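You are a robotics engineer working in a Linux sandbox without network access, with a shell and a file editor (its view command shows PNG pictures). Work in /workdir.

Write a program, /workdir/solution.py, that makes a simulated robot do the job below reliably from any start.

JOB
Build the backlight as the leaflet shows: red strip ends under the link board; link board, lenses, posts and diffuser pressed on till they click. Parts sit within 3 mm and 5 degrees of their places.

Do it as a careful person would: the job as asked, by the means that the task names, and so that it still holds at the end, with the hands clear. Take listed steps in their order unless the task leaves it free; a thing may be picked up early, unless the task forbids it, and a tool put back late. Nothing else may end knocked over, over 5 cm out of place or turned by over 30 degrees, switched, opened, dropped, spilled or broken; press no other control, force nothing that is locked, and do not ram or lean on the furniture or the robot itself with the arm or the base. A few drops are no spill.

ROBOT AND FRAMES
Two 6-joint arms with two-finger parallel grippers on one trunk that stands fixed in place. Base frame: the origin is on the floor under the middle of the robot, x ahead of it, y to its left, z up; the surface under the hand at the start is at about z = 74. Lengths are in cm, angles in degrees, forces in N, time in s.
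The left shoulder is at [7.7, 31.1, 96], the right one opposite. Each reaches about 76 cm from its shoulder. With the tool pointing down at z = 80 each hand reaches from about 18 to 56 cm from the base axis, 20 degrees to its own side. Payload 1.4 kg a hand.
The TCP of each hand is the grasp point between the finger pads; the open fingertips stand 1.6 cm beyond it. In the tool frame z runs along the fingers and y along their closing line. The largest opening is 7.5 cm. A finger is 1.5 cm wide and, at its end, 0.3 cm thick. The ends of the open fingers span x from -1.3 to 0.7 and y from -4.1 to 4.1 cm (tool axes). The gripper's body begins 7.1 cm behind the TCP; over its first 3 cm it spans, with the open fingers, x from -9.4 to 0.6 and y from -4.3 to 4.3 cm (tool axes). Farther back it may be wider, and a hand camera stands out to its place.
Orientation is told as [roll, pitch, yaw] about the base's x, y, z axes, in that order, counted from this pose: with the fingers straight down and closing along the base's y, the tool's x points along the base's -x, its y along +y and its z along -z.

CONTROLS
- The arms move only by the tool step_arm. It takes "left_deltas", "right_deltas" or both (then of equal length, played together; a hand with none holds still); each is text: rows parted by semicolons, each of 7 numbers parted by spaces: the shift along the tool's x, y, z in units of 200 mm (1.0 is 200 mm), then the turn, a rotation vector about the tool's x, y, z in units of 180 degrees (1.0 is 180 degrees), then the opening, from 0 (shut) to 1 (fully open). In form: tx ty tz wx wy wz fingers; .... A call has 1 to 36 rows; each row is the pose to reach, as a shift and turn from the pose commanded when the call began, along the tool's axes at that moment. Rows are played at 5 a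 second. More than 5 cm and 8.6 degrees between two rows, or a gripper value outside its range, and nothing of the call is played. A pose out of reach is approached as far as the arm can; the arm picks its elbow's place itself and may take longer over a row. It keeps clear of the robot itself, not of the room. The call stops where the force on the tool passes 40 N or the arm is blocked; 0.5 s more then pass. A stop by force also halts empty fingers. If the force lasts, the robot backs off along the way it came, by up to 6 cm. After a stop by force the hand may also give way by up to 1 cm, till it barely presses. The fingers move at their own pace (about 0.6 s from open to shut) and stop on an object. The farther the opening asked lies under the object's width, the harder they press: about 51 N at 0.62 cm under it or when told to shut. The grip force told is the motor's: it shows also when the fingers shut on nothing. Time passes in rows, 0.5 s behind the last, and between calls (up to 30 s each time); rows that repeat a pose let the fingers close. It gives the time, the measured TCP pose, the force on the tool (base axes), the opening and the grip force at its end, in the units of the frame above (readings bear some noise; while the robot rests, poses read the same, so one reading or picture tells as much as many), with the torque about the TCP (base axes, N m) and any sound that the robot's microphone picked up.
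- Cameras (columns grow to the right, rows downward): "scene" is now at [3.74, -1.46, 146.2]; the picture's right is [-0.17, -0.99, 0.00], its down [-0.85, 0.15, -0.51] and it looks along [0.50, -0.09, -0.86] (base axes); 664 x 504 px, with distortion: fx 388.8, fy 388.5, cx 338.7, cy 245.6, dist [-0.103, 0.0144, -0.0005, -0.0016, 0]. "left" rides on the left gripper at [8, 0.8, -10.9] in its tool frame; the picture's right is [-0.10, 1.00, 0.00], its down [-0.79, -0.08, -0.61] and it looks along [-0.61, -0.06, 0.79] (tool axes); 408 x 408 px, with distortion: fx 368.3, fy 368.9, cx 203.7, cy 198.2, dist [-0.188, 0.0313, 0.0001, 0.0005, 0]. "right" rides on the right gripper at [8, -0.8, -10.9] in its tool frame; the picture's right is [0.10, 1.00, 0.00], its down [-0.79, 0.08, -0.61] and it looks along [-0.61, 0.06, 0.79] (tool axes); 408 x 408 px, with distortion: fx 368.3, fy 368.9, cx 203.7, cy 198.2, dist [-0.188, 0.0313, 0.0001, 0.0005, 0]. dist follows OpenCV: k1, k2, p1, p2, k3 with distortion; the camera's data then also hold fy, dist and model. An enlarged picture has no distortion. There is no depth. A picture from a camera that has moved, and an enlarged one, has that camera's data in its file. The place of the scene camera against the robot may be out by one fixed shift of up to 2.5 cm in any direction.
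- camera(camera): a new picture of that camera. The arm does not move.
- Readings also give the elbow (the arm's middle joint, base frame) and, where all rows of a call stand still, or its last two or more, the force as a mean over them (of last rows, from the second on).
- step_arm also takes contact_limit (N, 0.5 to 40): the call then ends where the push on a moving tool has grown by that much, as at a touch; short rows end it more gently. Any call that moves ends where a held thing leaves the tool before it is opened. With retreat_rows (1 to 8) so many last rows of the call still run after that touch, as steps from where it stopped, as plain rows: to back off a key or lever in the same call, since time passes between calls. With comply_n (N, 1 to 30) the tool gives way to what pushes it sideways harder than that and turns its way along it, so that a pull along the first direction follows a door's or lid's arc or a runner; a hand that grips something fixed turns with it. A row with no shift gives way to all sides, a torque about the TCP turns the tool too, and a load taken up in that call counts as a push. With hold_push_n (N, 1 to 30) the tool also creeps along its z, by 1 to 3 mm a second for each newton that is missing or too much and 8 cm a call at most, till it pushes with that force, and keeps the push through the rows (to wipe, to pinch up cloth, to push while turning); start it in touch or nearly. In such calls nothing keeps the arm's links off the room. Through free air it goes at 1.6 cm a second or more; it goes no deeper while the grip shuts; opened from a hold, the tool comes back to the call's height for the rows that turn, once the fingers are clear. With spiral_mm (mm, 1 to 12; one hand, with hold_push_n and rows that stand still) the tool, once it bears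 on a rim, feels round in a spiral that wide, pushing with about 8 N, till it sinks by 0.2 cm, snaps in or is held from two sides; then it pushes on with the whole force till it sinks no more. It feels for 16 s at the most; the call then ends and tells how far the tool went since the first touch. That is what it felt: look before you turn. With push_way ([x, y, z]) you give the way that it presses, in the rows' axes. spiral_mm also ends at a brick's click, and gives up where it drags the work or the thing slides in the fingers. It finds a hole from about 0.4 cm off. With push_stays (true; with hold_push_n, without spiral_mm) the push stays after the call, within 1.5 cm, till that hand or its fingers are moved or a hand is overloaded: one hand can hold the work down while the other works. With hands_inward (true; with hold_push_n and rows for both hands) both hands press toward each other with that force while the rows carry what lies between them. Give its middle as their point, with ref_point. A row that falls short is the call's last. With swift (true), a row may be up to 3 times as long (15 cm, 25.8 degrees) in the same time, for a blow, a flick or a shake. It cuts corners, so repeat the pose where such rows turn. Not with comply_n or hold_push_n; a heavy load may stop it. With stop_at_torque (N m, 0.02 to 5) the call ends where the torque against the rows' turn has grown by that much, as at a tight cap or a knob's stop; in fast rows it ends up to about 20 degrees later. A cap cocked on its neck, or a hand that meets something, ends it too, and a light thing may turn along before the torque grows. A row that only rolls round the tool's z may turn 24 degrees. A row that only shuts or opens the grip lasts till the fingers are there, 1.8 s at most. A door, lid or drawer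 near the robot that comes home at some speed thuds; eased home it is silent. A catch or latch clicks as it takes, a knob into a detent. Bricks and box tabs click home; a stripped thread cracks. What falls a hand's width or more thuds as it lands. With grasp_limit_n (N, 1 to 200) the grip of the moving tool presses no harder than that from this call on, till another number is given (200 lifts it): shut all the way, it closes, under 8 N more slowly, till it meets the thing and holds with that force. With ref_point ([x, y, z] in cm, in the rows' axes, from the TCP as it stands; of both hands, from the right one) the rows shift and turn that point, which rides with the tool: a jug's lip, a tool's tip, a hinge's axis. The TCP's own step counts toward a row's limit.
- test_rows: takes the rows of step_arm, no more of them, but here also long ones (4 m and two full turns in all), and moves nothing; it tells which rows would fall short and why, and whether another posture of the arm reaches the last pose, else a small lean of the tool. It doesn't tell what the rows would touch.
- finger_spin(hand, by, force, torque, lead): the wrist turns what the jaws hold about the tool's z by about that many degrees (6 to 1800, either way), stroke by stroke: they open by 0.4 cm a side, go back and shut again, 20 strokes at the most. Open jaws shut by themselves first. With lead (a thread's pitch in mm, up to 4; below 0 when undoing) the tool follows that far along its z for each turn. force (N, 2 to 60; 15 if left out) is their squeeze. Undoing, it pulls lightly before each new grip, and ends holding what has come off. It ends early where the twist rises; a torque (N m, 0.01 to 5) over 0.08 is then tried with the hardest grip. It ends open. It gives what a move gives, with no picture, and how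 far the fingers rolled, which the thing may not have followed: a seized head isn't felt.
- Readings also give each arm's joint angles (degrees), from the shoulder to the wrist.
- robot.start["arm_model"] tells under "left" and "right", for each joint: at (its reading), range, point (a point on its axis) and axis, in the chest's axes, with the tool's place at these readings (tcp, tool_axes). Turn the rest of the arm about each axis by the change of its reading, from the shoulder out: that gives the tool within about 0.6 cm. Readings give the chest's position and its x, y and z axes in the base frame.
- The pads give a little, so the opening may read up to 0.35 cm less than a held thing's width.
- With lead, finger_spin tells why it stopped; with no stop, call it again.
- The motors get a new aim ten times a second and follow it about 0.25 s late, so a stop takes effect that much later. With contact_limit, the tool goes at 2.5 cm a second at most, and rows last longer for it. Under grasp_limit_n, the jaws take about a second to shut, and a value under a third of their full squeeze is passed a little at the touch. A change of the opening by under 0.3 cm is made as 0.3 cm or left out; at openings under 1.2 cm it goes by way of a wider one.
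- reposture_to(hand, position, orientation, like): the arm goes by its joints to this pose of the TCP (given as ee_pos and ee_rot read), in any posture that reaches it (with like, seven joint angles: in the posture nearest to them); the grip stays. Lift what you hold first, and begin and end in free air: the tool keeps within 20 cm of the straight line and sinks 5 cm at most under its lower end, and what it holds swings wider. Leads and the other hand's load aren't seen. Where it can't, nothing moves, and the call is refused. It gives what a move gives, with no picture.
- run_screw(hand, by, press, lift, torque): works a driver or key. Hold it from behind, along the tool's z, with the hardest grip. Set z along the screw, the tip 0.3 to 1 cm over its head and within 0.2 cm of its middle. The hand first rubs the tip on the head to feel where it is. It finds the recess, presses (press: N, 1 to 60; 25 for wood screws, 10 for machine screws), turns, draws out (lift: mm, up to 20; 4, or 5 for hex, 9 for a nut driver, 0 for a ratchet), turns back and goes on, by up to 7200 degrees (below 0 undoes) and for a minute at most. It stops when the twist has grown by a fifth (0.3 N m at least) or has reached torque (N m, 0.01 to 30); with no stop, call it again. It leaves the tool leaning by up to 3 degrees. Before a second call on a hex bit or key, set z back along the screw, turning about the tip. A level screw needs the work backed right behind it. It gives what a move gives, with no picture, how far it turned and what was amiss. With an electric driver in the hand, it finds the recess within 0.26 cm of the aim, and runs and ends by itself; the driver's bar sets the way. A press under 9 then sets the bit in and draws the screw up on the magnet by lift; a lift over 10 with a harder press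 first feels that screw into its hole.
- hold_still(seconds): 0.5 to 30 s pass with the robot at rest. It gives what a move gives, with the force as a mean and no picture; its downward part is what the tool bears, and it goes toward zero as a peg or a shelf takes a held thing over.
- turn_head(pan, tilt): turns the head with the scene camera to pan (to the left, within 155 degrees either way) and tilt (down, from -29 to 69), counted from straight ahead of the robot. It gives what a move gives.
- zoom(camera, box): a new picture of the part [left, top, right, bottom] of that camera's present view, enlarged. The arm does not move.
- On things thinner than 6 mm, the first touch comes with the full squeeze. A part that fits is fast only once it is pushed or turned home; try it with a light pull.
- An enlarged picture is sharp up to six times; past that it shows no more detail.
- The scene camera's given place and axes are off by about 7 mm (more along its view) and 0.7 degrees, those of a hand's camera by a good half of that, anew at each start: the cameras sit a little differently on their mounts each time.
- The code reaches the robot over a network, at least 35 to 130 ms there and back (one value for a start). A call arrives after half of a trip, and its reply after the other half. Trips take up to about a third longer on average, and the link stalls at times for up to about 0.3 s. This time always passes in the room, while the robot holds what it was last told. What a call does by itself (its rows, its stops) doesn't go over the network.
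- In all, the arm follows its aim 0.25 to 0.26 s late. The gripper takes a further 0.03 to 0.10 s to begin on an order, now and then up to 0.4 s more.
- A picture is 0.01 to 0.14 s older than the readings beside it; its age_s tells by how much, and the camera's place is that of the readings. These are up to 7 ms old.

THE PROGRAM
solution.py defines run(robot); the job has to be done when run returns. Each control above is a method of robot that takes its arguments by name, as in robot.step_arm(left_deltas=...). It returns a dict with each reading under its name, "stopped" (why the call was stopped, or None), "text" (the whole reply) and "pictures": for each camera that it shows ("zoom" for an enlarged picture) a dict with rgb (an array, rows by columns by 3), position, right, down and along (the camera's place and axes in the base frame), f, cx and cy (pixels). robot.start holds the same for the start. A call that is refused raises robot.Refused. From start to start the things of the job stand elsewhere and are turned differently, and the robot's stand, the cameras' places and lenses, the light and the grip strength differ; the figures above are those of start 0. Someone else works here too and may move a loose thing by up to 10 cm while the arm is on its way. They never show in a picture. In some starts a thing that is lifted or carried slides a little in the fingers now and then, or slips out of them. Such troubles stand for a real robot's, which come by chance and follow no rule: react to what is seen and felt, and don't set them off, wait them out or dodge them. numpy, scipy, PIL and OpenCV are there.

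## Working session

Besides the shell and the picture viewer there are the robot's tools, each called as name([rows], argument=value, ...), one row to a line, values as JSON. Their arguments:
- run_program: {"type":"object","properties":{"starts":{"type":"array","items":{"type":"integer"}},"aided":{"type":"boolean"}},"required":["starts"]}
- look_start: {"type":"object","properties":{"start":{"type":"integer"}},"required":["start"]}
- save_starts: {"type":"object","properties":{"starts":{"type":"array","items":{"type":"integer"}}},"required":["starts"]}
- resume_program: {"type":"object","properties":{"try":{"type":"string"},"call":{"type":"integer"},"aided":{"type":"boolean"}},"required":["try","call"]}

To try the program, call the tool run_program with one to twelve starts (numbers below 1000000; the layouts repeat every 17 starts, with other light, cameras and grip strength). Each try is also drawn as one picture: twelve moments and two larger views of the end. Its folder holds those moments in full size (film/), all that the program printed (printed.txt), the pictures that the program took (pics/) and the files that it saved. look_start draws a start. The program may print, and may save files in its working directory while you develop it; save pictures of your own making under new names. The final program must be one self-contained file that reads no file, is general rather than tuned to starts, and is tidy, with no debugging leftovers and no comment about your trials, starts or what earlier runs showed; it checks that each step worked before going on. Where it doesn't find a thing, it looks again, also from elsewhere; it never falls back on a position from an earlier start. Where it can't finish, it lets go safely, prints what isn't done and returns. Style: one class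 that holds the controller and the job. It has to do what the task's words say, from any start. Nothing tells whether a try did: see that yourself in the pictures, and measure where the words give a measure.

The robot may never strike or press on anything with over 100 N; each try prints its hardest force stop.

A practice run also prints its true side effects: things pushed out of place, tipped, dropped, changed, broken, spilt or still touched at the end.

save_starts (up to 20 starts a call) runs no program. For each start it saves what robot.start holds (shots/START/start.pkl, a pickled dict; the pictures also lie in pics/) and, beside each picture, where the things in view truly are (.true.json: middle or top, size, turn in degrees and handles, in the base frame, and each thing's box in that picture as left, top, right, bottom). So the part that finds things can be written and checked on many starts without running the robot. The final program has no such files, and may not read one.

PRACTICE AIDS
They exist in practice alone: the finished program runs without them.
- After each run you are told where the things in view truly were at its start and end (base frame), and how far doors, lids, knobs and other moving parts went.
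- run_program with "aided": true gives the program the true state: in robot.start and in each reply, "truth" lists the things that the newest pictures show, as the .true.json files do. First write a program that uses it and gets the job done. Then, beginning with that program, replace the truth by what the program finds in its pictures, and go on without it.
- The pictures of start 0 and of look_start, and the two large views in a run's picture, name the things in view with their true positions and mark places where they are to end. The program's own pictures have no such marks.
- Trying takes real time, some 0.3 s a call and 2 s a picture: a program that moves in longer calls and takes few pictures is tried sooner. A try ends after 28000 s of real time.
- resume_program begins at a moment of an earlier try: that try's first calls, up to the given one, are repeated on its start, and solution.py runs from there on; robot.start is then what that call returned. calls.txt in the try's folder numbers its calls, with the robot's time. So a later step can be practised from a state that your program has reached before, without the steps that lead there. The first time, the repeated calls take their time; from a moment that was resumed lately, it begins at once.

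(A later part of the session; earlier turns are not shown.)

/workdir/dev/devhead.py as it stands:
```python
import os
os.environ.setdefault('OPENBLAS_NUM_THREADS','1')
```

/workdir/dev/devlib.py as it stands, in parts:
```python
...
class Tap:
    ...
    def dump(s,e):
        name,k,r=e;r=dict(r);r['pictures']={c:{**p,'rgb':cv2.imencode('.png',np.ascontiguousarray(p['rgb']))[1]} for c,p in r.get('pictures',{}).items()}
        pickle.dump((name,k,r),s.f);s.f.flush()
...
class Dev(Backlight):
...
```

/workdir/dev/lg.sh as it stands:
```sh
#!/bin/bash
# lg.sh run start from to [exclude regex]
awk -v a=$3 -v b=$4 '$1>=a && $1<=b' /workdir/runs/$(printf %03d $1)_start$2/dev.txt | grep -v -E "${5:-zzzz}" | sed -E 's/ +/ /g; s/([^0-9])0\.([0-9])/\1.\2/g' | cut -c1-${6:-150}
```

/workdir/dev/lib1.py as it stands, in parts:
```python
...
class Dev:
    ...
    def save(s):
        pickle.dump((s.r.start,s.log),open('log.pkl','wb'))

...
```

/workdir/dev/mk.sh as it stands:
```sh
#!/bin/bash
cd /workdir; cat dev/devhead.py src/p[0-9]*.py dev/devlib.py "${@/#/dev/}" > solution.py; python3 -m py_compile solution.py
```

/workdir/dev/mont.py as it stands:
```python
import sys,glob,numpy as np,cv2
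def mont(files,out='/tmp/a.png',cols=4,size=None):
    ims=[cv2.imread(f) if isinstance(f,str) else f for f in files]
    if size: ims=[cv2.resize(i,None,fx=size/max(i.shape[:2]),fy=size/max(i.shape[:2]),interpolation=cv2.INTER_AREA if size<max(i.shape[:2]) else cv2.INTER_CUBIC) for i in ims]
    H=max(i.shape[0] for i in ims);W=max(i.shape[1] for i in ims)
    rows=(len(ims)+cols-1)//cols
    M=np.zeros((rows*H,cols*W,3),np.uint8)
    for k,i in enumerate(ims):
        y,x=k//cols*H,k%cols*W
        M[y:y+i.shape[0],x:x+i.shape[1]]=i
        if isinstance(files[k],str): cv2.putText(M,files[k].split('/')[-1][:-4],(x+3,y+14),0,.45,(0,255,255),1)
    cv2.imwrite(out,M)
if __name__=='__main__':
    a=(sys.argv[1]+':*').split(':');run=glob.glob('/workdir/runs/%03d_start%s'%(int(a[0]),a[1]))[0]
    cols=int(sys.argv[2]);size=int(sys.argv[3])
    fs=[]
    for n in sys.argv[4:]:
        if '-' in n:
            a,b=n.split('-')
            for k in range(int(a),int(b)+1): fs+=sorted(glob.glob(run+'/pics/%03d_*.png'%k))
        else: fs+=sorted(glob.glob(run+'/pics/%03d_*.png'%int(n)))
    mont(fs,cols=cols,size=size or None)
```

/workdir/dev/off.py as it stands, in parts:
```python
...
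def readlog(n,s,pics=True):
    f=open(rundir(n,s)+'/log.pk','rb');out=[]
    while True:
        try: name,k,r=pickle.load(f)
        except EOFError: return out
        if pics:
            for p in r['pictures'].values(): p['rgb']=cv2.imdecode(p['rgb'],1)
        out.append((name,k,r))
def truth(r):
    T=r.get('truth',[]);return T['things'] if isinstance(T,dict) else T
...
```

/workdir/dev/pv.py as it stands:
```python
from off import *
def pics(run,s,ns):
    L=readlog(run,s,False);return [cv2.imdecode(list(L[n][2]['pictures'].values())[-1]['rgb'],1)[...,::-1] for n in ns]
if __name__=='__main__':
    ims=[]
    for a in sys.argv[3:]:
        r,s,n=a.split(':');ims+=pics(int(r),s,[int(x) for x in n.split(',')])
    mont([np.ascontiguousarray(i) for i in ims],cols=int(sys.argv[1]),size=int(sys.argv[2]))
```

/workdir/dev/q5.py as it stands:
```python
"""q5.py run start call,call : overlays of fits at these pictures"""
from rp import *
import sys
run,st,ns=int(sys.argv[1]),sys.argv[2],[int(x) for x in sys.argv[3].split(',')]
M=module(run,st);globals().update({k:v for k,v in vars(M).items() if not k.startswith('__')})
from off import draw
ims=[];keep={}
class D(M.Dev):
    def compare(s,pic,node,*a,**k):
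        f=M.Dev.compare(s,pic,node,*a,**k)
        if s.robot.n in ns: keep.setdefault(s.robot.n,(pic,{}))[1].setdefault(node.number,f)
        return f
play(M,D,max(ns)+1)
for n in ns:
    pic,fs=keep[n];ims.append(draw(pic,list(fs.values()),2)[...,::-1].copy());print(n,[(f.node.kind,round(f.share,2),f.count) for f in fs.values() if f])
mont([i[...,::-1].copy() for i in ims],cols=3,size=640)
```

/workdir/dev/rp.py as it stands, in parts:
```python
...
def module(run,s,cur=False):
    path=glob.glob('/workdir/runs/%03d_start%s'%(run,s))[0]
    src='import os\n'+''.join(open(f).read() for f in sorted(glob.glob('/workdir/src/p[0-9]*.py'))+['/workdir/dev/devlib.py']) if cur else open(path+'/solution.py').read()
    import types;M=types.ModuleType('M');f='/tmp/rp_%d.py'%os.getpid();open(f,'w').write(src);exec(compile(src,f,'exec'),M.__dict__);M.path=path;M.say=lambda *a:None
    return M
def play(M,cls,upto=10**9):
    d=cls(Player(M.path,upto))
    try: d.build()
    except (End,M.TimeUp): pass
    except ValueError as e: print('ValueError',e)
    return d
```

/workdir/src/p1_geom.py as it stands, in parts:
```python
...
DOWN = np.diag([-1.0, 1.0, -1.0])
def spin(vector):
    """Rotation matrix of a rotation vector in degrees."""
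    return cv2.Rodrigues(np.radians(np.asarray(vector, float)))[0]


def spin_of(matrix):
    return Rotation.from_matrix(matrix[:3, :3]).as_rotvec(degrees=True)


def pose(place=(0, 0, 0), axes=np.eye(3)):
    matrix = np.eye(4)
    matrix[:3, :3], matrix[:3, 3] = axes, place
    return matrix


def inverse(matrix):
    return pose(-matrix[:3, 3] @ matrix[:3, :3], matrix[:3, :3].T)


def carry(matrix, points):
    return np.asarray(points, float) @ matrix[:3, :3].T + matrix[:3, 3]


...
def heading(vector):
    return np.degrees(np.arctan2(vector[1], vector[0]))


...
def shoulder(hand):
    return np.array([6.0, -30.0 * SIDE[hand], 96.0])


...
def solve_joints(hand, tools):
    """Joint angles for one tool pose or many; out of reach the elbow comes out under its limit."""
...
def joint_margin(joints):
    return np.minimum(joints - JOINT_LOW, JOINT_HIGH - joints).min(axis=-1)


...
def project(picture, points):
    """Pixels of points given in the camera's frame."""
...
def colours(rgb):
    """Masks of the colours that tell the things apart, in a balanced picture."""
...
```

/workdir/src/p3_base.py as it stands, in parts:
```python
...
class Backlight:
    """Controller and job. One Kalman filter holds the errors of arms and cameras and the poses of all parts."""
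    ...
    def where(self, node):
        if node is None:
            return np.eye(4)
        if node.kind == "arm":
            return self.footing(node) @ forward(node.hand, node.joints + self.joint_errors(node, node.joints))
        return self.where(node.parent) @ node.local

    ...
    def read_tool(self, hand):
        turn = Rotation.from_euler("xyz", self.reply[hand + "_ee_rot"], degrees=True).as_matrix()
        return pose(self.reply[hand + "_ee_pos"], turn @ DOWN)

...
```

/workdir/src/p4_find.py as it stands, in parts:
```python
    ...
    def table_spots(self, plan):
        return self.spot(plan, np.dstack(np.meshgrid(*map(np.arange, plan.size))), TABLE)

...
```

View /workdir/runs/016_start20/film.png

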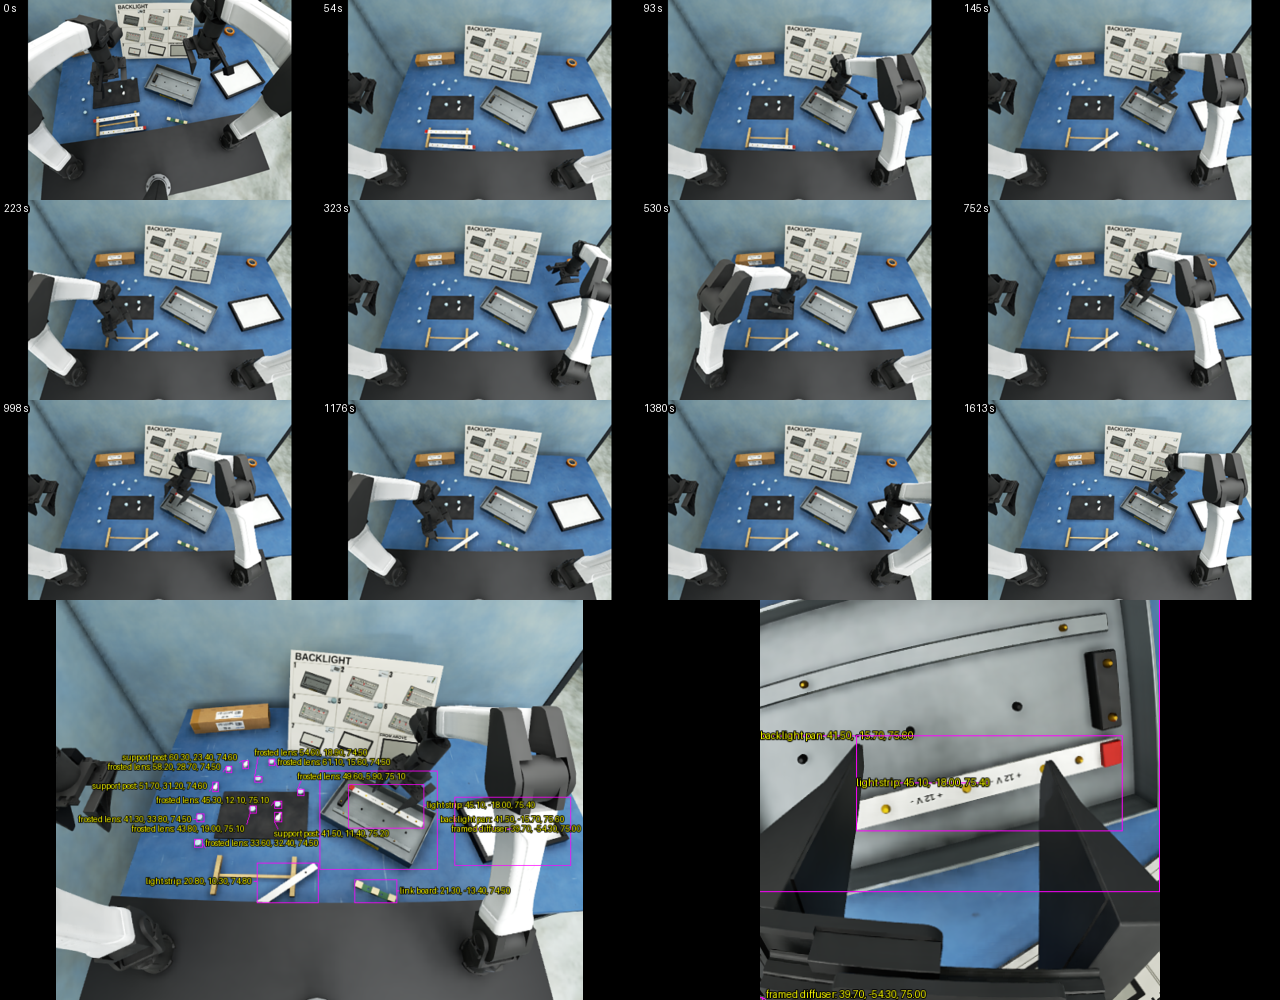

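```bash
cd /workdir/dev; cat > /tmp/t.py <<'E'
from off import *
L=readlog(16,20,False)
for n in (67,68,69,70):
    c,k,r=L[n];print(n,c,r.get('stopped'),r.get('right_ee_pos'),r.get('right_ee_rot'),r.get('right_ft_force'),r.get('right_width'),r.get('heard'))
print(L[69][2]['text'][:600])
T=[t for n in range(72,82) for t in truth(L[n][2]) if 'strip' in t['name']]
print(T[-1]);print({(t['name'],tuple(t['centre']),t['tilt'],t['yaw']) for t in T})
E
PYTHONPATH=. python3 /tmp/t.py; grep -h "left the tool" ../runs/*/dev.txt | wc -l; grep -c "left the" ../runs/01*/dev.txt | grep -v ":0"; python3 q5.py 16 17 86
```

```text
10
../runs/010_start0/dev.txt:1
../runs/013_start0/dev.txt:2
../runs/015_start17/dev.txt:1
../runs/015_start20/dev.txt:1
../runs/015_start22/dev.txt:1
../runs/015_start26/dev.txt:2
../runs/016_start20/dev.txt:1
../runs/016_start26/dev.txt:2
86 [('board', np.float64(0.55), 168), ('board', np.float64(0.61), 168), ('board', np.float64(0.3), 152), ('board', np.float64(0.24), 123), ('board', np.float64(0.28), 102), ('board', np.float64(0.61), 168)]Traceback (most recent call last):
  File "/tmp/t.py", line 1, in <module>
    from off import *
  File "/workdir/dev/off.py", line 3, in <module>
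    _f='/tmp/all_%d.py'%os.getuid();_s=''.join(open(f).read() for f in sorted(glob.glob('/workdir/src/p[0-9]*.py'))+['/workdir/dev/devlib.py']);open(_f,'w').write(_s);exec(compile(_s,_f,'exec'))
                                                                                                                                                                       ~~~~^^^^^^^^^^^^^^^^^^^^^^^
  File "/tmp/all_1000.py", line 9, in <module>
    import cv2
ModuleNotFoundError: No module named 'cv2'
```

View /tmp/a.png

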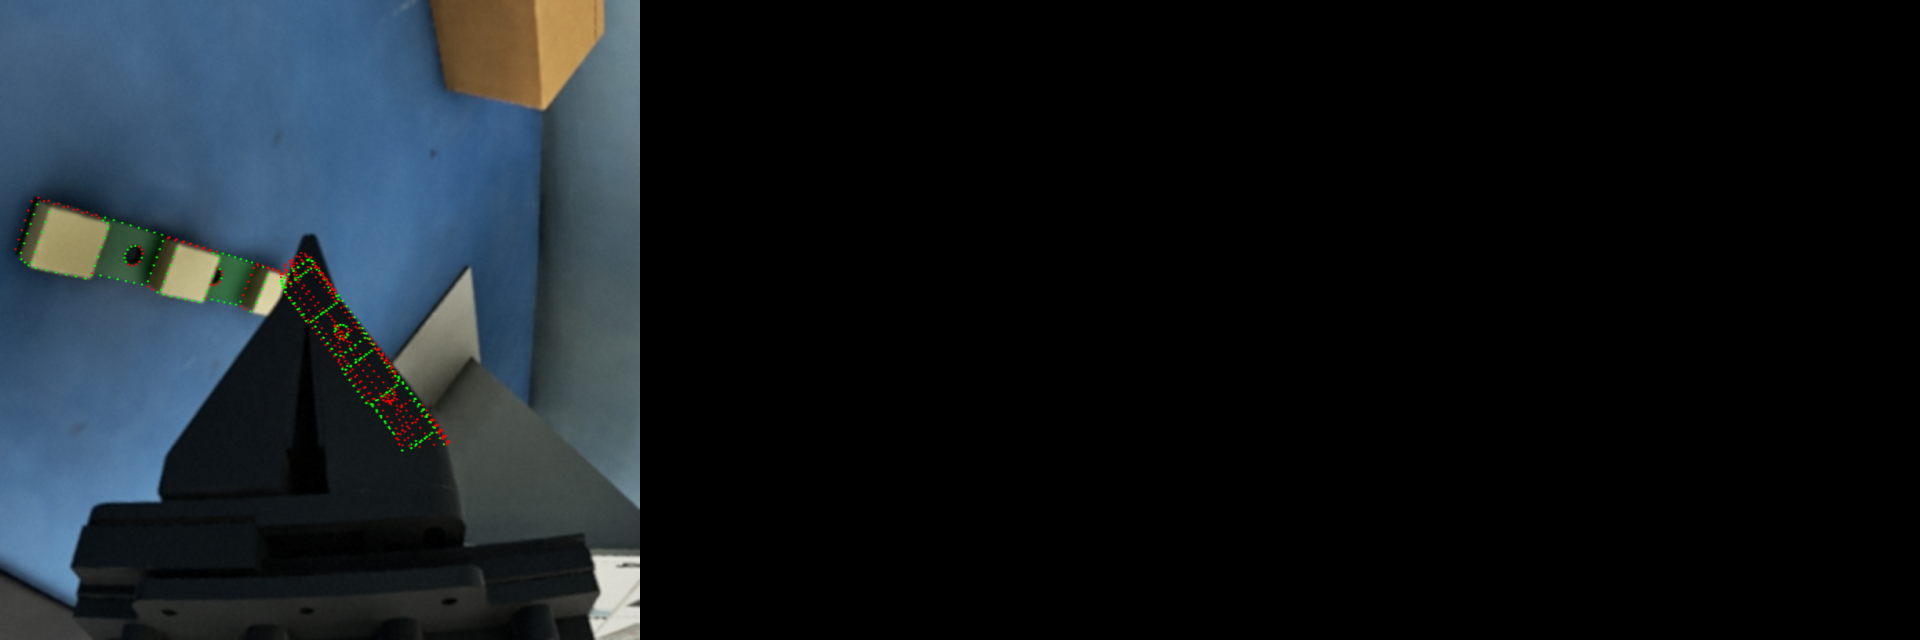

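```bash
cd /workdir/dev; export PYTHONPATH=$PYTHONPATH:.; python3 /tmp/t.py; cat rp.py; cat off.py | head -40; grep -h "obs False" ../runs/016_*/dev.txt | awk '{print $5}' | sort | uniq -c
```

```text
67 step_arm None [21.03, 1.68, 82.5] [-9.4, 25.1, -8.0] [-0.3, 0.0, -1.5] 1.29 None
68 camera None None None None None None
69 step_arm stopped in row 11 (right hand): the held thing left the tool; the commanded pose is now the measured one [28.86, -4.09, 82.38] [1.9, 12.6, 55.8] [0.3, 0.8, -0.2] 0.0 None
70 step_arm None [28.88, -4.1, 82.36] [2.0, 12.6, 55.8] [-0.5, 0.0, 1.0] 0.0 None
time_s: 107.8
left_ee_pos: [26.29, 42.92, 100.06]
left_ee_rot: [0.3, -2.2, 0.6]
left_ft_force: [1.3, 0.9, 0.0]
left_moment: [0.01, -0.03, 0.0]
left_width: 4.45
left_gripper_force: 0.0
left_joint angles: [-28.1, -0.4, 0.0, 100.0, 78.3, 89.3, -27.6]
left_elbow: [7.59, 30.9, 122.4]
right_ee_pos: [28.86, -4.09, 82.38]
right_ee_rot: [1.9, 12.6, 55.8]
right_ft_force: [0.3, 0.8, -0.2]
right_moment: [0.02, 0.0, -0.04]
right_width: 0.0
right_gripper_force: 38.9
right_joint angles: [49.2, 45.5, 0.0, 80.8, 66.5, 89.5, -6.5]
right_elbow: [19.59, -14.22, 114.49]
right joints allow a turn about the tool's z
{'name': 'strip rest', 'centre': [25.0, 16.1, 74.6], 'size': [20.4, 10.0, 1.2], 'yaw': -90.0, 'tilt': 0, 'foot_top_z': [74.0, 75.2]}
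{('light strip', (20.8, 10.3, 74.8), 175, 125.0), ('strip rest', (25.0, 16.1, 74.6), 0, -90.0), ('light strip', (45.1, -18.0, 75.4), 0, -122.0)}
"""replay of a recorded run with the code it was run with (or with the present src: cur=True)"""
import os,sys,glob,pickle
os.environ['OFFLINE']='1';os.environ['OPENBLAS_NUM_THREADS']='1'
import numpy as np,cv2
from mont import mont
class End(Exception): pass
class Player:
    Refused=KeyError
    def __init__(s,path,upto=10**9): s.f=open(path+'/log.pk','rb');s.n=0;s.truth=[];s.upto=upto;s.start=s.next()[2];s.off=0
    def next(s):
        try: name,k,r=pickle.load(s.f)
        except EOFError: raise End()
        for p in r['pictures'].values(): p['rgb']=cv2.imdecode(p['rgb'],1)
        return name,k,r
    def __getattr__(s,name):
        def call(**k):
            if s.n>=s.upto: raise End()
            n,kk,r=s.next();s.n+=1
            if n!=name: print('DIVERGED at',s.n,n,name);raise End()
            if r.get('pictures'):
                T=r.get('truth',[]);s.truth=T['things'] if isinstance(T,dict) else T
            return r
        return call
def module(run,s,cur=False):
    path=glob.glob('/workdir/runs/%03d_start%s'%(run,s))[0]
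    src='import os\n'+''.join(open(f).read() for f in sorted(glob.glob('/workdir/src/p[0-9]*.py'))+['/workdir/dev/devlib.py']) if cur else open(path+'/solution.py').read()
    import types;M=types.ModuleType('M');f='/tmp/rp_%d.py'%os.getpid();open(f,'w').write(src);exec(compile(src,f,'exec'),M.__dict__);M.path=path;M.say=lambda *a:None
    return M
def play(M,cls,upto=10**9):
    d=cls(Player(M.path,upto))
    try: d.build()
    except (End,M.TimeUp): pass
    except ValueError as e: print('ValueError',e)
    return d
import os,glob,sys
os.environ['OFFLINE']='1';os.environ['OPENBLAS_NUM_THREADS']='1'
_f='/tmp/all_%d.py'%os.getuid();_s=''.join(open(f).read() for f in sorted(glob.glob('/workdir/src/p[0-9]*.py'))+['/workdir/dev/devlib.py']);open(_f,'w').write(_s);exec(compile(_s,_f,'exec'))
from mont import mont
def rundir(n,s): return glob.glob('/workdir/runs/%03d_start%s'%(n,s))[0]
def readlog(n,s,pics=True):
    f=open(rundir(n,s)+'/log.pk','rb');out=[]
    while True:
        try: name,k,r=pickle.load(f)
        except EOFError: return out
        if pics:
            for p in r['pictures'].values(): p['rgb']=cv2.imdecode(p['rgb'],1)
        out.append((name,k,r))
def truth(r):
    T=r.get('truth',[]);return T['things'] if isinstance(T,dict) else T
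def rtool(r,h): return pose(r[h+'_ee_pos'],Rotation.from_euler('xyz',r[h+'_ee_rot'],degrees=True).as_matrix()@DOWN)
def draw(pic,fits,k=2):
    im=cv2.resize(np.clip(pic.rgb,0,255).astype(np.uint8)[...,::-1],None,fx=k,fy=k,interpolation=cv2.INTER_CUBIC)
    for f in fits:
        if f is None: continue
        for (u,v),g in zip(f.line.pixels,f.found):
            cv2.circle(im,(int((u+.5)*k*16-8),int((v+.5)*k*16-8)),12,(0,255,0) if g>.5 else (0,0,255),-1,cv2.LINE_AA,4)
    return im
     77 board
      1 diffuser
     62 lens
      4 mat
      8 pan
     38 post
     29 rack
     12 strip
```

```bash
cd /workdir/dev; export PYTHONPATH=$PYTHONPATH:.; cat > /tmp/t.py <<'E'
from off import *
L=readlog(16,20,False)
c=[]
for n,(name,k,r) in enumerate(L[:160]):
    for cam,p in r.get('pictures',{}).items():
        if name=='camera': c.append((p['along'][0],n,p['position'],p['along']))
c.sort()
for x in c[:8]: print(x)
from pv import pics
mont([np.ascontiguousarray(i) for i in pics(16,20,[68]+[x[1] for x in c[:5]])],cols=3,size=500)
E
python3 /tmp/t.py
```

```text
(np.float64(-0.4823), 101, array([ 33.9 , -13.08, 100.04]), array([-0.48,  0.32, -0.82]))
(np.float64(-0.3601), 105, array([30.73, 23.82, 98.79]), array([-0.36, -0.5 , -0.79]))
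(np.float64(-0.2866), 97, array([ 29.15, -26.37,  97.25]), array([-0.29,  0.17, -0.94]))
(np.float64(-0.1677), 91, array([ 27.02, -43.17,  97.06]), array([-0.17, -0.21, -0.96]))
(np.float64(-0.1065), 11, array([41.55,  3.34, 95.69]), array([-0.11, -0.75, -0.65]))
(np.float64(-0.0712), 39, array([29.35,  3.35, 90.83]), array([-0.07,  0.72, -0.69]))
(np.float64(-0.0678), 31, array([29.83,  3.26, 90.96]), array([-0.07,  0.71, -0.7 ]))
(np.float64(-0.0542), 124, array([40.69, -9.64, 97.06]), array([-0.05,  0.27, -0.96]))
```

View /tmp/a.png

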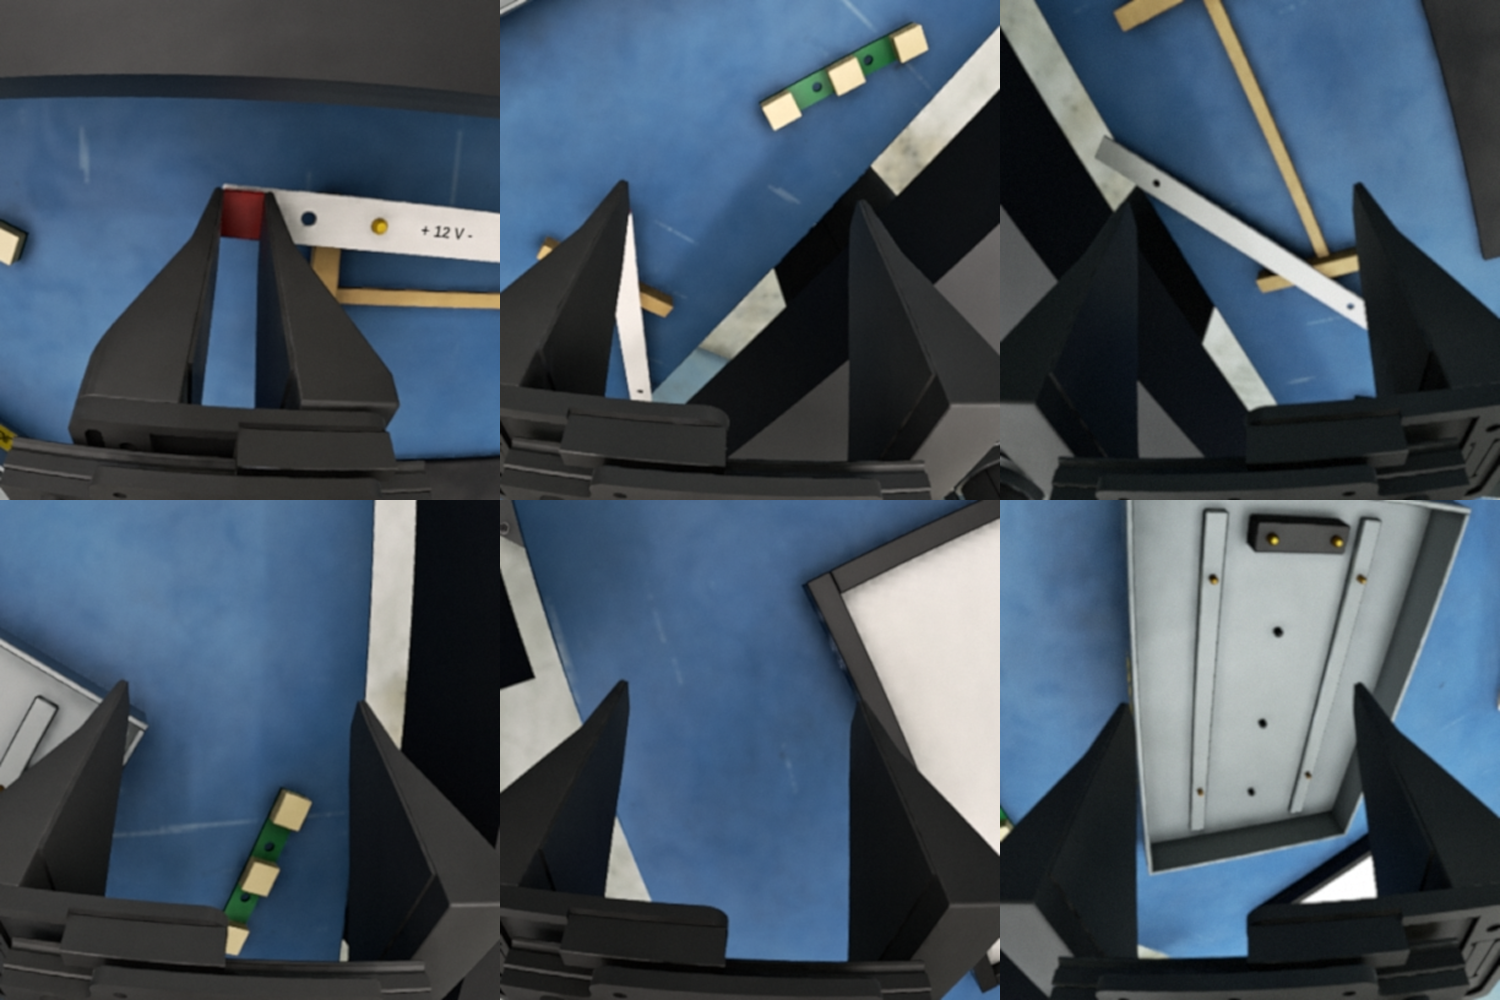

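```bash
cd /workdir/dev; export PYTHONPATH=$PYTHONPATH:.; cat > /tmp/t.py <<'E'
from rp import *
M=module(16,20);globals().update({k:v for k,v in vars(M).items() if not k.startswith('__')})
ims=[]
class D(M.Dev):
    def snap(s,*a,**k):
        p=M.Dev.snap(s,*a,**k)
        if s.robot.n in (101,105,97):
            im=cv2.resize((np.clip(p.rgb/255,0,1)**.45*255).astype(np.uint8),None,fx=2,fy=2);V=inverse(s.where(p.camera))
            for (x,z),col in (((14.6,91),(255,0,0)),((14.6,88),(0,255,0)),((14.6,82),(255,255,0)),((15,74),(0,255,255))):
                for y in range(-40,41,2):
                    q=carry(V,np.array([x,y,z]))
                    if q[2]>1 and abs(q[:2]/q[2]).max()<.8:
                        u=project(p,q)*2;cv2.circle(im,(int(u[0]),int(u[1])),5 if y==0 else 2,col,-1)
            ims.append(im)
        return p
play(M,D,106)
mont(ims,cols=3,size=640)
E
python3 /tmp/t.py
```

```text
(no output)
```

View /tmp/a.png

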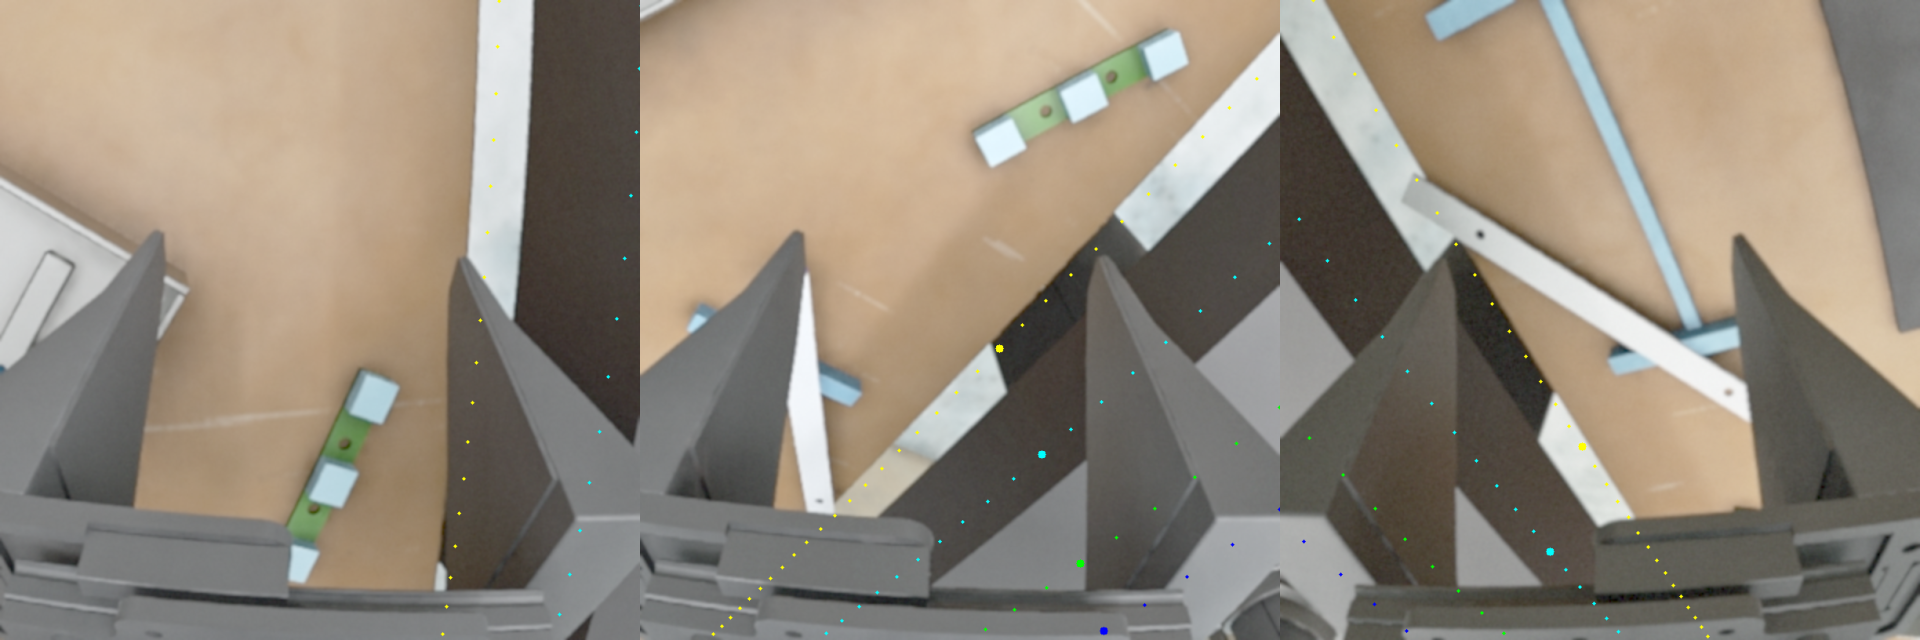

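```bash
cd /workdir/dev; export PYTHONPATH=$PYTHONPATH:.; cat > /tmp/t.py <<'E'
from rp import *
M=module(16,20);globals().update({k:v for k,v in vars(M).items() if not k.startswith('__')})
PT={101:{'A':[(1280-640,88),(1005-640,393),(880-640,513)],'B':[(640,290),(1197-640,362),(1085-640,463),(935-640,582)],'E':[(640,35),(990-640,345),(835-640,505)],'C':[(1115-640,215),(1147-640,250),(990-640,345),(1005-640,393)]},
105:{'A':[(0,38),(142,268),(260,440),(315,522)],'B':[(0,262),(72,358),(176,487),(265,593)],'E':[(48,0),(275,395),(350,517)],'C':[(175,245),(142,268),(275,395),(260,440)]},97:{'A':[(533,0),(517,315)],'E':[(480,0),(468,255)]}}
class D(M.Dev):
    def snap(s,*a,**k):
        p=M.Dev.snap(s,*a,**k);n=s.robot.n
        if n in PT:
            C=s.where(p.camera);K=np.array([[p.focal[0],0,p.centre[0]],[0,p.focal[1],p.centre[1]],[0,0,1]])
            for k,px in PT[n].items():
                u=cv2.undistortPoints(np.array(px,float)[:,None]*408/640,K,p.dist)[:,0];r=np.c_[u,np.ones(len(u))]@C[:3,:3].T
                print(n,k,C[:3,3].round(1),'dx/dz',(r[:,0]/r[:,2]).round(3), 'x at 74',(C[0,3]+r[:,0]/r[:,2]*(74-C[2,3])).round(1),'y at 74',(C[1,3]+r[:,1]/r[:,2]*(74-C[2,3])).round(1))
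        return p
    def overview(s):
        p=M.Dev.overview(s);s.pl=p;return p
d=play(M,D,106)
C=d.where(d.head);print(C[:3,3]);p=d.pl
sp=d.table_spots(p);b=colours(p.rgb)['blue']
for y in (-20,-8,0,25): 
    r=np.argmin(abs(sp[:,0,1]-y));print(y,sp[r,np.flatnonzero(b[r])[0]])
E
python3 /tmp/t.py; cd ..; python3 -c "
from PIL import Image
Image.open('runs/016_start20/film/'+sorted(__import__('os').listdir('runs/016_start20/film'))[1]).point(lambda v:int((v/255)**.55*255)).save('/tmp/a.png')"
```

```text
97 A [ 28.6 -26.   96.4] dx/dz [0.68 0.69] x at 74 [13.3 13.1] y at 74 [-34.3 -20.2]
97 E [ 28.6 -26.   96.4] dx/dz [0.56 0.57] x at 74 [15.9 15.9] y at 74 [-33.9 -23. ]
101 A [ 33.5 -12.1  99.5] dx/dz [0.78 0.83 0.83] x at 74 [13.5 12.3 12.3] y at 74 [-20.7   2.5  16.2]
101 B [ 33.5 -12.1  99.5] dx/dz [1.23 1.21 1.22 1.22] x at 74 [2.1 2.5 2.3 2.4] y at 74 [-13.5  -6.4   4.6  22.3]
101 E [ 33.5 -12.1  99.5] dx/dz [0.7 0.7 0.7] x at 74 [15.7 15.7 15.6] y at 74 [-22.3   0.1  16.9]
101 C [ 33.5 -12.1  99.5] dx/dz [0.7  0.83 0.7  0.83] x at 74 [15.6 12.4 15.7 12.3] y at 74 [-10.   -9.7   0.1   2.5]
105 A [32.  24.4 99.3] dx/dz [0.78 0.78 0.77 0.78] x at 74 [12.2 12.2 12.4 12.2] y at 74 [29.5 15.4  1.3 -8. ]
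105 B [32.  24.4 99.3] dx/dz [1.14 1.14 1.14 1.16] x at 74 [3.1 3.1 3.  2.6] y at 74 [ 19.2  11.3  -2.  -17.7]
105 E [32.  24.4 99.3] dx/dz [0.64 0.66 0.67] x at 74 [15.7 15.3 15.1] y at 74 [29.6  4.7 -8. ]
105 C [32.  24.4 99.3] dx/dz [0.67 0.78 0.66 0.77] x at 74 [14.9 12.2 15.3 12.4] y at 74 [16.  15.4  4.7  1.3]
[  4.06  -1.03 145.26]
-20 [ 19.55 -20.04  74.  ]
-8 [19.43 -7.94 74.  ]
0 [19.41  0.06 74.  ]
25 [19.26 24.96 74.  ]
```

View /tmp/a.png

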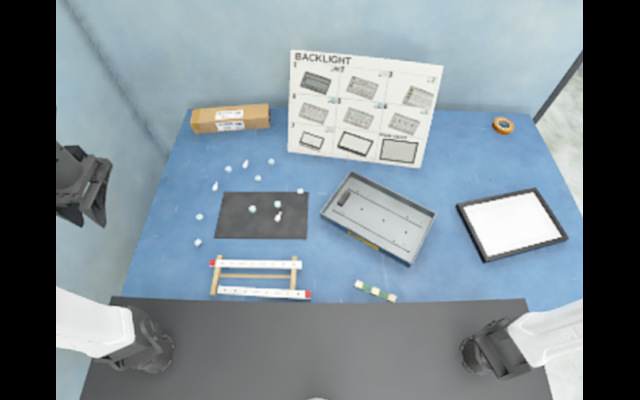

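```bash
cd /workdir/dev; export PYTHONPATH=$PYTHONPATH:.; grep -l test_rows *.py ../runs/*/solution.py | head; grep -h "out of reach\|robot itself\|blocked" ../runs/*/dev.txt | cut -c1-200 | sort | uniq -c | head -20;  cat > /tmp/t.py <<'E'
from off import *
L=readlog(16,33,False)
for n in (76,77,78,79):
    c,k,r=L[n];print(n,c,r.get('stopped'),r.get('left_ee_pos'),r.get('left_ee_rot'),r.get('left_ft_force'),r.get('left_width'),r.get('left_joint angles'))
print(L[78][2]['text'][-700:])
E
python3 /tmp/t.py; bash lg.sh 16 33 60 110 'guess|blot|peak' 200
```

```text
e7.py
x1.py
../runs/011_start5/solution.py
../runs/014_start12/solution.py
../runs/014_start15/solution.py
../runs/014_start5/solution.py
../runs/014_start9/solution.py
      2     if p[2]<74.7: s.blocked(a,p,lean,forces);break
      2   File "solution.py", line 2014, in blocked
      1 101 144 B 40 30 18.21 34.18 STOP the left arm stopped: a pose is out of reach
      1 171 237 NOTE the left arm stopped: stopped in row 8 (left hand): the arm was blocked; the commanded pose is now the measured one
      1 174 238 NOTE the right arm stopped: stopped in row 5 (right hand): the arm was blocked; the commanded pose is now the measured one
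      1 175 241 NOTE the right arm stopped: stopped in row 9 (right hand): the arm was blocked; the commanded pose is now the measured one
      1 185 241 NOTE the left arm stopped: stopped in row 7 (left hand): the arm was blocked (hand on something outside); the commanded pose is now the measured one
      1 384 480 NOTE the right arm stopped: a pose is out of reach
      1 446 564 NOTE the right arm stopped: stopped in row 6 (right hand): the arm was blocked; the commanded pose is now the measured one
      1 468 598 NOTE the right arm stopped: stopped in row 4 (right hand): the arm was blocked (hand on something outside); the commanded pose is now the measured one
      1 487 629 NOTE the right arm stopped: stopped in row 6 (right hand): the arm was blocked (hand on something outside); the commanded pose is now the measured one
      1 492 616 NOTE the left arm stopped: stopped in row 8 (left hand): the arm was blocked (hand on something outside); the commanded pose is now the measured one
      1 507 656 NOTE the right arm stopped: stopped in row 7 (right hand): the arm was blocked (hand on something outside); the commanded pose is now the measured one
      1 508 659 NOTE the right arm stopped: stopped in row 10 (right hand): the arm was blocked (hand on something outside); the commanded pose is now the measured one
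      1 527 689 NOTE the right arm stopped: stopped in row 6 (right hand): the arm was blocked (hand on something outside); the commanded pose is now the measured one
      1 528 692 NOTE the right arm stopped: stopped in row 12 (right hand): the arm was blocked (hand on something outside); the commanded pose is now the measured one
      1 565 738 NOTE the right arm stopped: stopped in row 5 (right hand): the arm was blocked (hand on something outside); the commanded pose is now the measured one
      1 566 741 NOTE the right arm stopped: stopped in row 10 (right hand): the arm was blocked; the commanded pose is now the measured one
      1 674 874 NOTE the right arm stopped: stopped in row 6 (right hand): the arm was blocked (hand on something outside); the commanded pose is now the measured one
      1 675 877 NOTE the right arm stopped: stopped in row 10 (right hand): the arm was blocked (hand on something outside); the commanded pose is now the measured one
76 step_arm None [27.54, 18.11, 88.16] [-10.7, 4.0, -113.6] [-0.5, 0.2, 0.9] 7.51 [39.4, 11.4, 0.0, 116.9, 63.1, 90.9, -73.8]
77 camera None None None None None None
78 step_arm None [18.57, 26.75, 82.55] [-4.0, 36.6, -11.0] [0.9, 0.5, -0.4] 2.66 [10.2, 29.7, 0.0, 125.5, 61.4, 86.4, -0.6]
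79 step_arm None [18.46, 26.77, 82.46] [-4.0, 37.1, -10.8] [-0.1, 0.1, -0.7] 3.44 [10.2, 30.2, 0.0, 125.5, 61.4, 86.4, -0.5]
int angles: [10.2, 29.7, 0.0, 125.5, 61.4, 86.4, -0.6]
left_elbow: [20.81, 27.3, 118.9]
left hand out of reach, approached as far as the arm can: row 17 (row 17: the arm would meet the robot's body; short by 0.4 cm and 4.0 degrees)
right_ee_pos: [17.41, -56.08, 100.22]
right_ee_rot: [-1.2, -3.7, -56.5]
right_ft_force: [1.0, 0.0, -0.5]
right_moment: [0.01, -0.02, 0.02]
right_width: 7.44
right_gripper_force: 0.0
right_joint angles: [-64.7, 8.9, 0.0, 89.4, 77.9, 90.6, -8.2]
right_elbow: [8.58, -35.5, 122.1]
left joints allow a turn about the tool's z of: [10.0, -30.0]
chest position: [0.01, -0.01, 96.0]
chest axes: [[1.0, 0.0, 0.0], [0.0, 1.0, 0.0], [0.0, 0.0, 1.0]]
head pan, tilt: [-0.1, 58.0]
77 198 pick strip left [17.55 15.77 75.22] 12.31 25.19 1.28 [-10.76 .67 1.86] 35.43 False
78 203 NOTE the left arm stopped: a pose is out of reach
80 207 pick strip left [17.55 15.77 75.22] 18.31 31.19 1.28 [-10.76 .67 1.86] 35.43 False
88 214 at grasp [.16 -.04 -.03 .11 -.51 .17]
88 214 target err [.07 .15 .02] tilt 1/0
89 216 width 1.29 [-.15 -.04 -.07 .00 -.51 -.20]
91 218 hold ((.94 79 1) (.94 79 0)) [-.08 -.04 -.21 -.61 -.36 -.53]
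91 218 true err [.11 .17 .10] tilt 1/1
91 218 holding inf (5.22 7.40 0 [37.54 -19.20 77.24])
93 222 hold ((.94 79 0) (.96 78 1)) [.02 .00 -.04 -.21 .40 -.21]
93 222 true err [-.12 -.04 -.03] tilt 12/12
97 229 put [-.31 -.08 .22 .15 .04 -.29]
100 232 pick strip right [37.25 -19.28 77.25] 1.51 2.16 1.80 [-1.52 -.00 1.23] .20 False
109 249 at grasp [.06 .01 -.05 -.10 .02 .02]
109 249 target err [.00 -.04 -.00] tilt 0/0
110 250 width 1.70 [.03 -.06 .05 -.07 .08 -.02]
```

```bash
cd /workdir/dev; cat > xplate.py <<'E'

def run(robot):
    import re
    d=Backlight(robot);out=[]
    for hand,ys in (('left',(12,30)),('right',(5,-12))):
        T0=d.read_tool(hand)
        for y in ys:
          for lean,side in ((0,0),(25,0),(-20,0),(40,0),(0,20),(0,-20)):
            for yaw in (0,60,-60,100,-100):
              for z in ((75.5,79,82,86,90) if (y==12 or side==0 and lean in(0,25)) else ()):
                h=heading(np.array([20,y,0])-shoulder(hand))
                axes=spin(h*Z)@spin(-lean*Y)@spin(side*X)@spin(yaw*Z)@DOWN
                xs=np.linspace(33,15.5,36)
                Ts=np.array([pose((x,y,z),axes) for x in xs])
                ok=joint_margin(solve_joints(hand,Ts))>.5
                if ok.sum()<20: continue
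                Ts=Ts[ok]
                steps=[inverse(T0)@T for T in Ts]
                text=";".join(" ".join("%.6f"%v for v in (*s[:3,3]/20,*spin_of(s)/180,.35)) for s in steps)
                try: r=robot.test_rows(**{hand+'_deltas':text})
                except robot.Refused as e: r={'text':'REFUSED '+str(e)}
                out.append((hand,y,lean,side,yaw,z,Ts,r['text']))
    pickle.dump(out,open('probe.pk','wb'));print(len(out),out[0][-1][:600])
E
bash mk.sh xplate.py
```

```text
(no output)
```

run_program(starts=[0], aided=true)

```text
start 0: the program ran to its end; ended at 18 s after 291 calls; force stops 0; side effects: none; picture: runs/017_start0/film.png
truly, at the start (base frame, cm): backlight pan middle [42.7, -17.6, 75.6], turned -15.0 degrees; light strip middle [32.3, 11.0, 75.6], turned -90.0 degrees; light strip middle [37.7, 11.0, 75.6], turned -90.0 degrees; link board middle [70.8, 15.1, 74.5], turned 36.0 degrees; frosted lens middle [57.1, 23.9, 75.0], turned 65.0 degrees; frosted lens middle [37.7, 31.3, 74.5], turned -84.0 degrees; frosted lens middle [44.7, 30.5, 74.5], turned -111.0 degrees; frosted lens middle [33.2, -3.1, 74.5], turned 101.0 degrees; frosted lens middle [50.4, 14.7, 75.1], turned -47.0 degrees; frosted lens middle [65.1, 3.8, 74.5], turned -104.0 degrees; frosted lens middle [43.8, 14.0, 74.5], turned 173.0 degrees; frosted lens middle [61.7, -8.0, 74.5], turned 40.0 degrees; support post middle [36.4, 27.5, 74.6], turned -21.0 degrees; support post middle [50.2, 27.4, 74.6], turned -57.0 degrees; support post middle [43.4, 8.8, 74.6], turned 104.0 degrees; framed diffuser middle [43.4, -49.9, 75.0], turned -121.0 degrees
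truly, at the end (base frame, cm): backlight pan middle [42.7, -17.6, 75.6], turned -15.0 degrees; light strip middle [32.3, 11.0, 75.6], turned -90.0 degrees; light strip middle [37.7, 11.0, 75.6], turned -90.0 degrees; link board middle [70.8, 15.1, 74.5], turned 36.0 degrees; frosted lens middle [57.1, 23.9, 75.0], turned 65.0 degrees; frosted lens middle [37.7, 31.3, 74.5], turned -84.0 degrees; frosted lens middle [44.7, 30.5, 74.5], turned -111.0 degrees; frosted lens middle [33.2, -3.1, 74.5], turned 101.0 degrees; frosted lens middle [50.4, 14.7, 75.1], turned -47.0 degrees; frosted lens middle [65.1, 3.8, 74.5], turned -104.0 degrees; frosted lens middle [43.8, 14.0, 74.5], turned 173.0 degrees; frosted lens middle [61.7, -8.0, 74.5], turned 40.0 degrees; support post middle [36.4, 27.5, 74.6], turned -21.0 degrees; support post middle [50.2, 27.4, 74.6], turned -57.0 degrees; support post middle [43.4, 8.8, 74.6], turned 104.0 degrees; framed diffuser middle [43.4, -49.9, 75.0], turned -121.0 degrees
291 left hand would fall short: row 25, 26, 27, 28, 29, 30, 31, 32, 33, 34, 35, 36 (row 25: the arm would meet the robot's body; short by 0.7 cm and 0.0 degrees; no clear posture reaches the last pose from here)
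```

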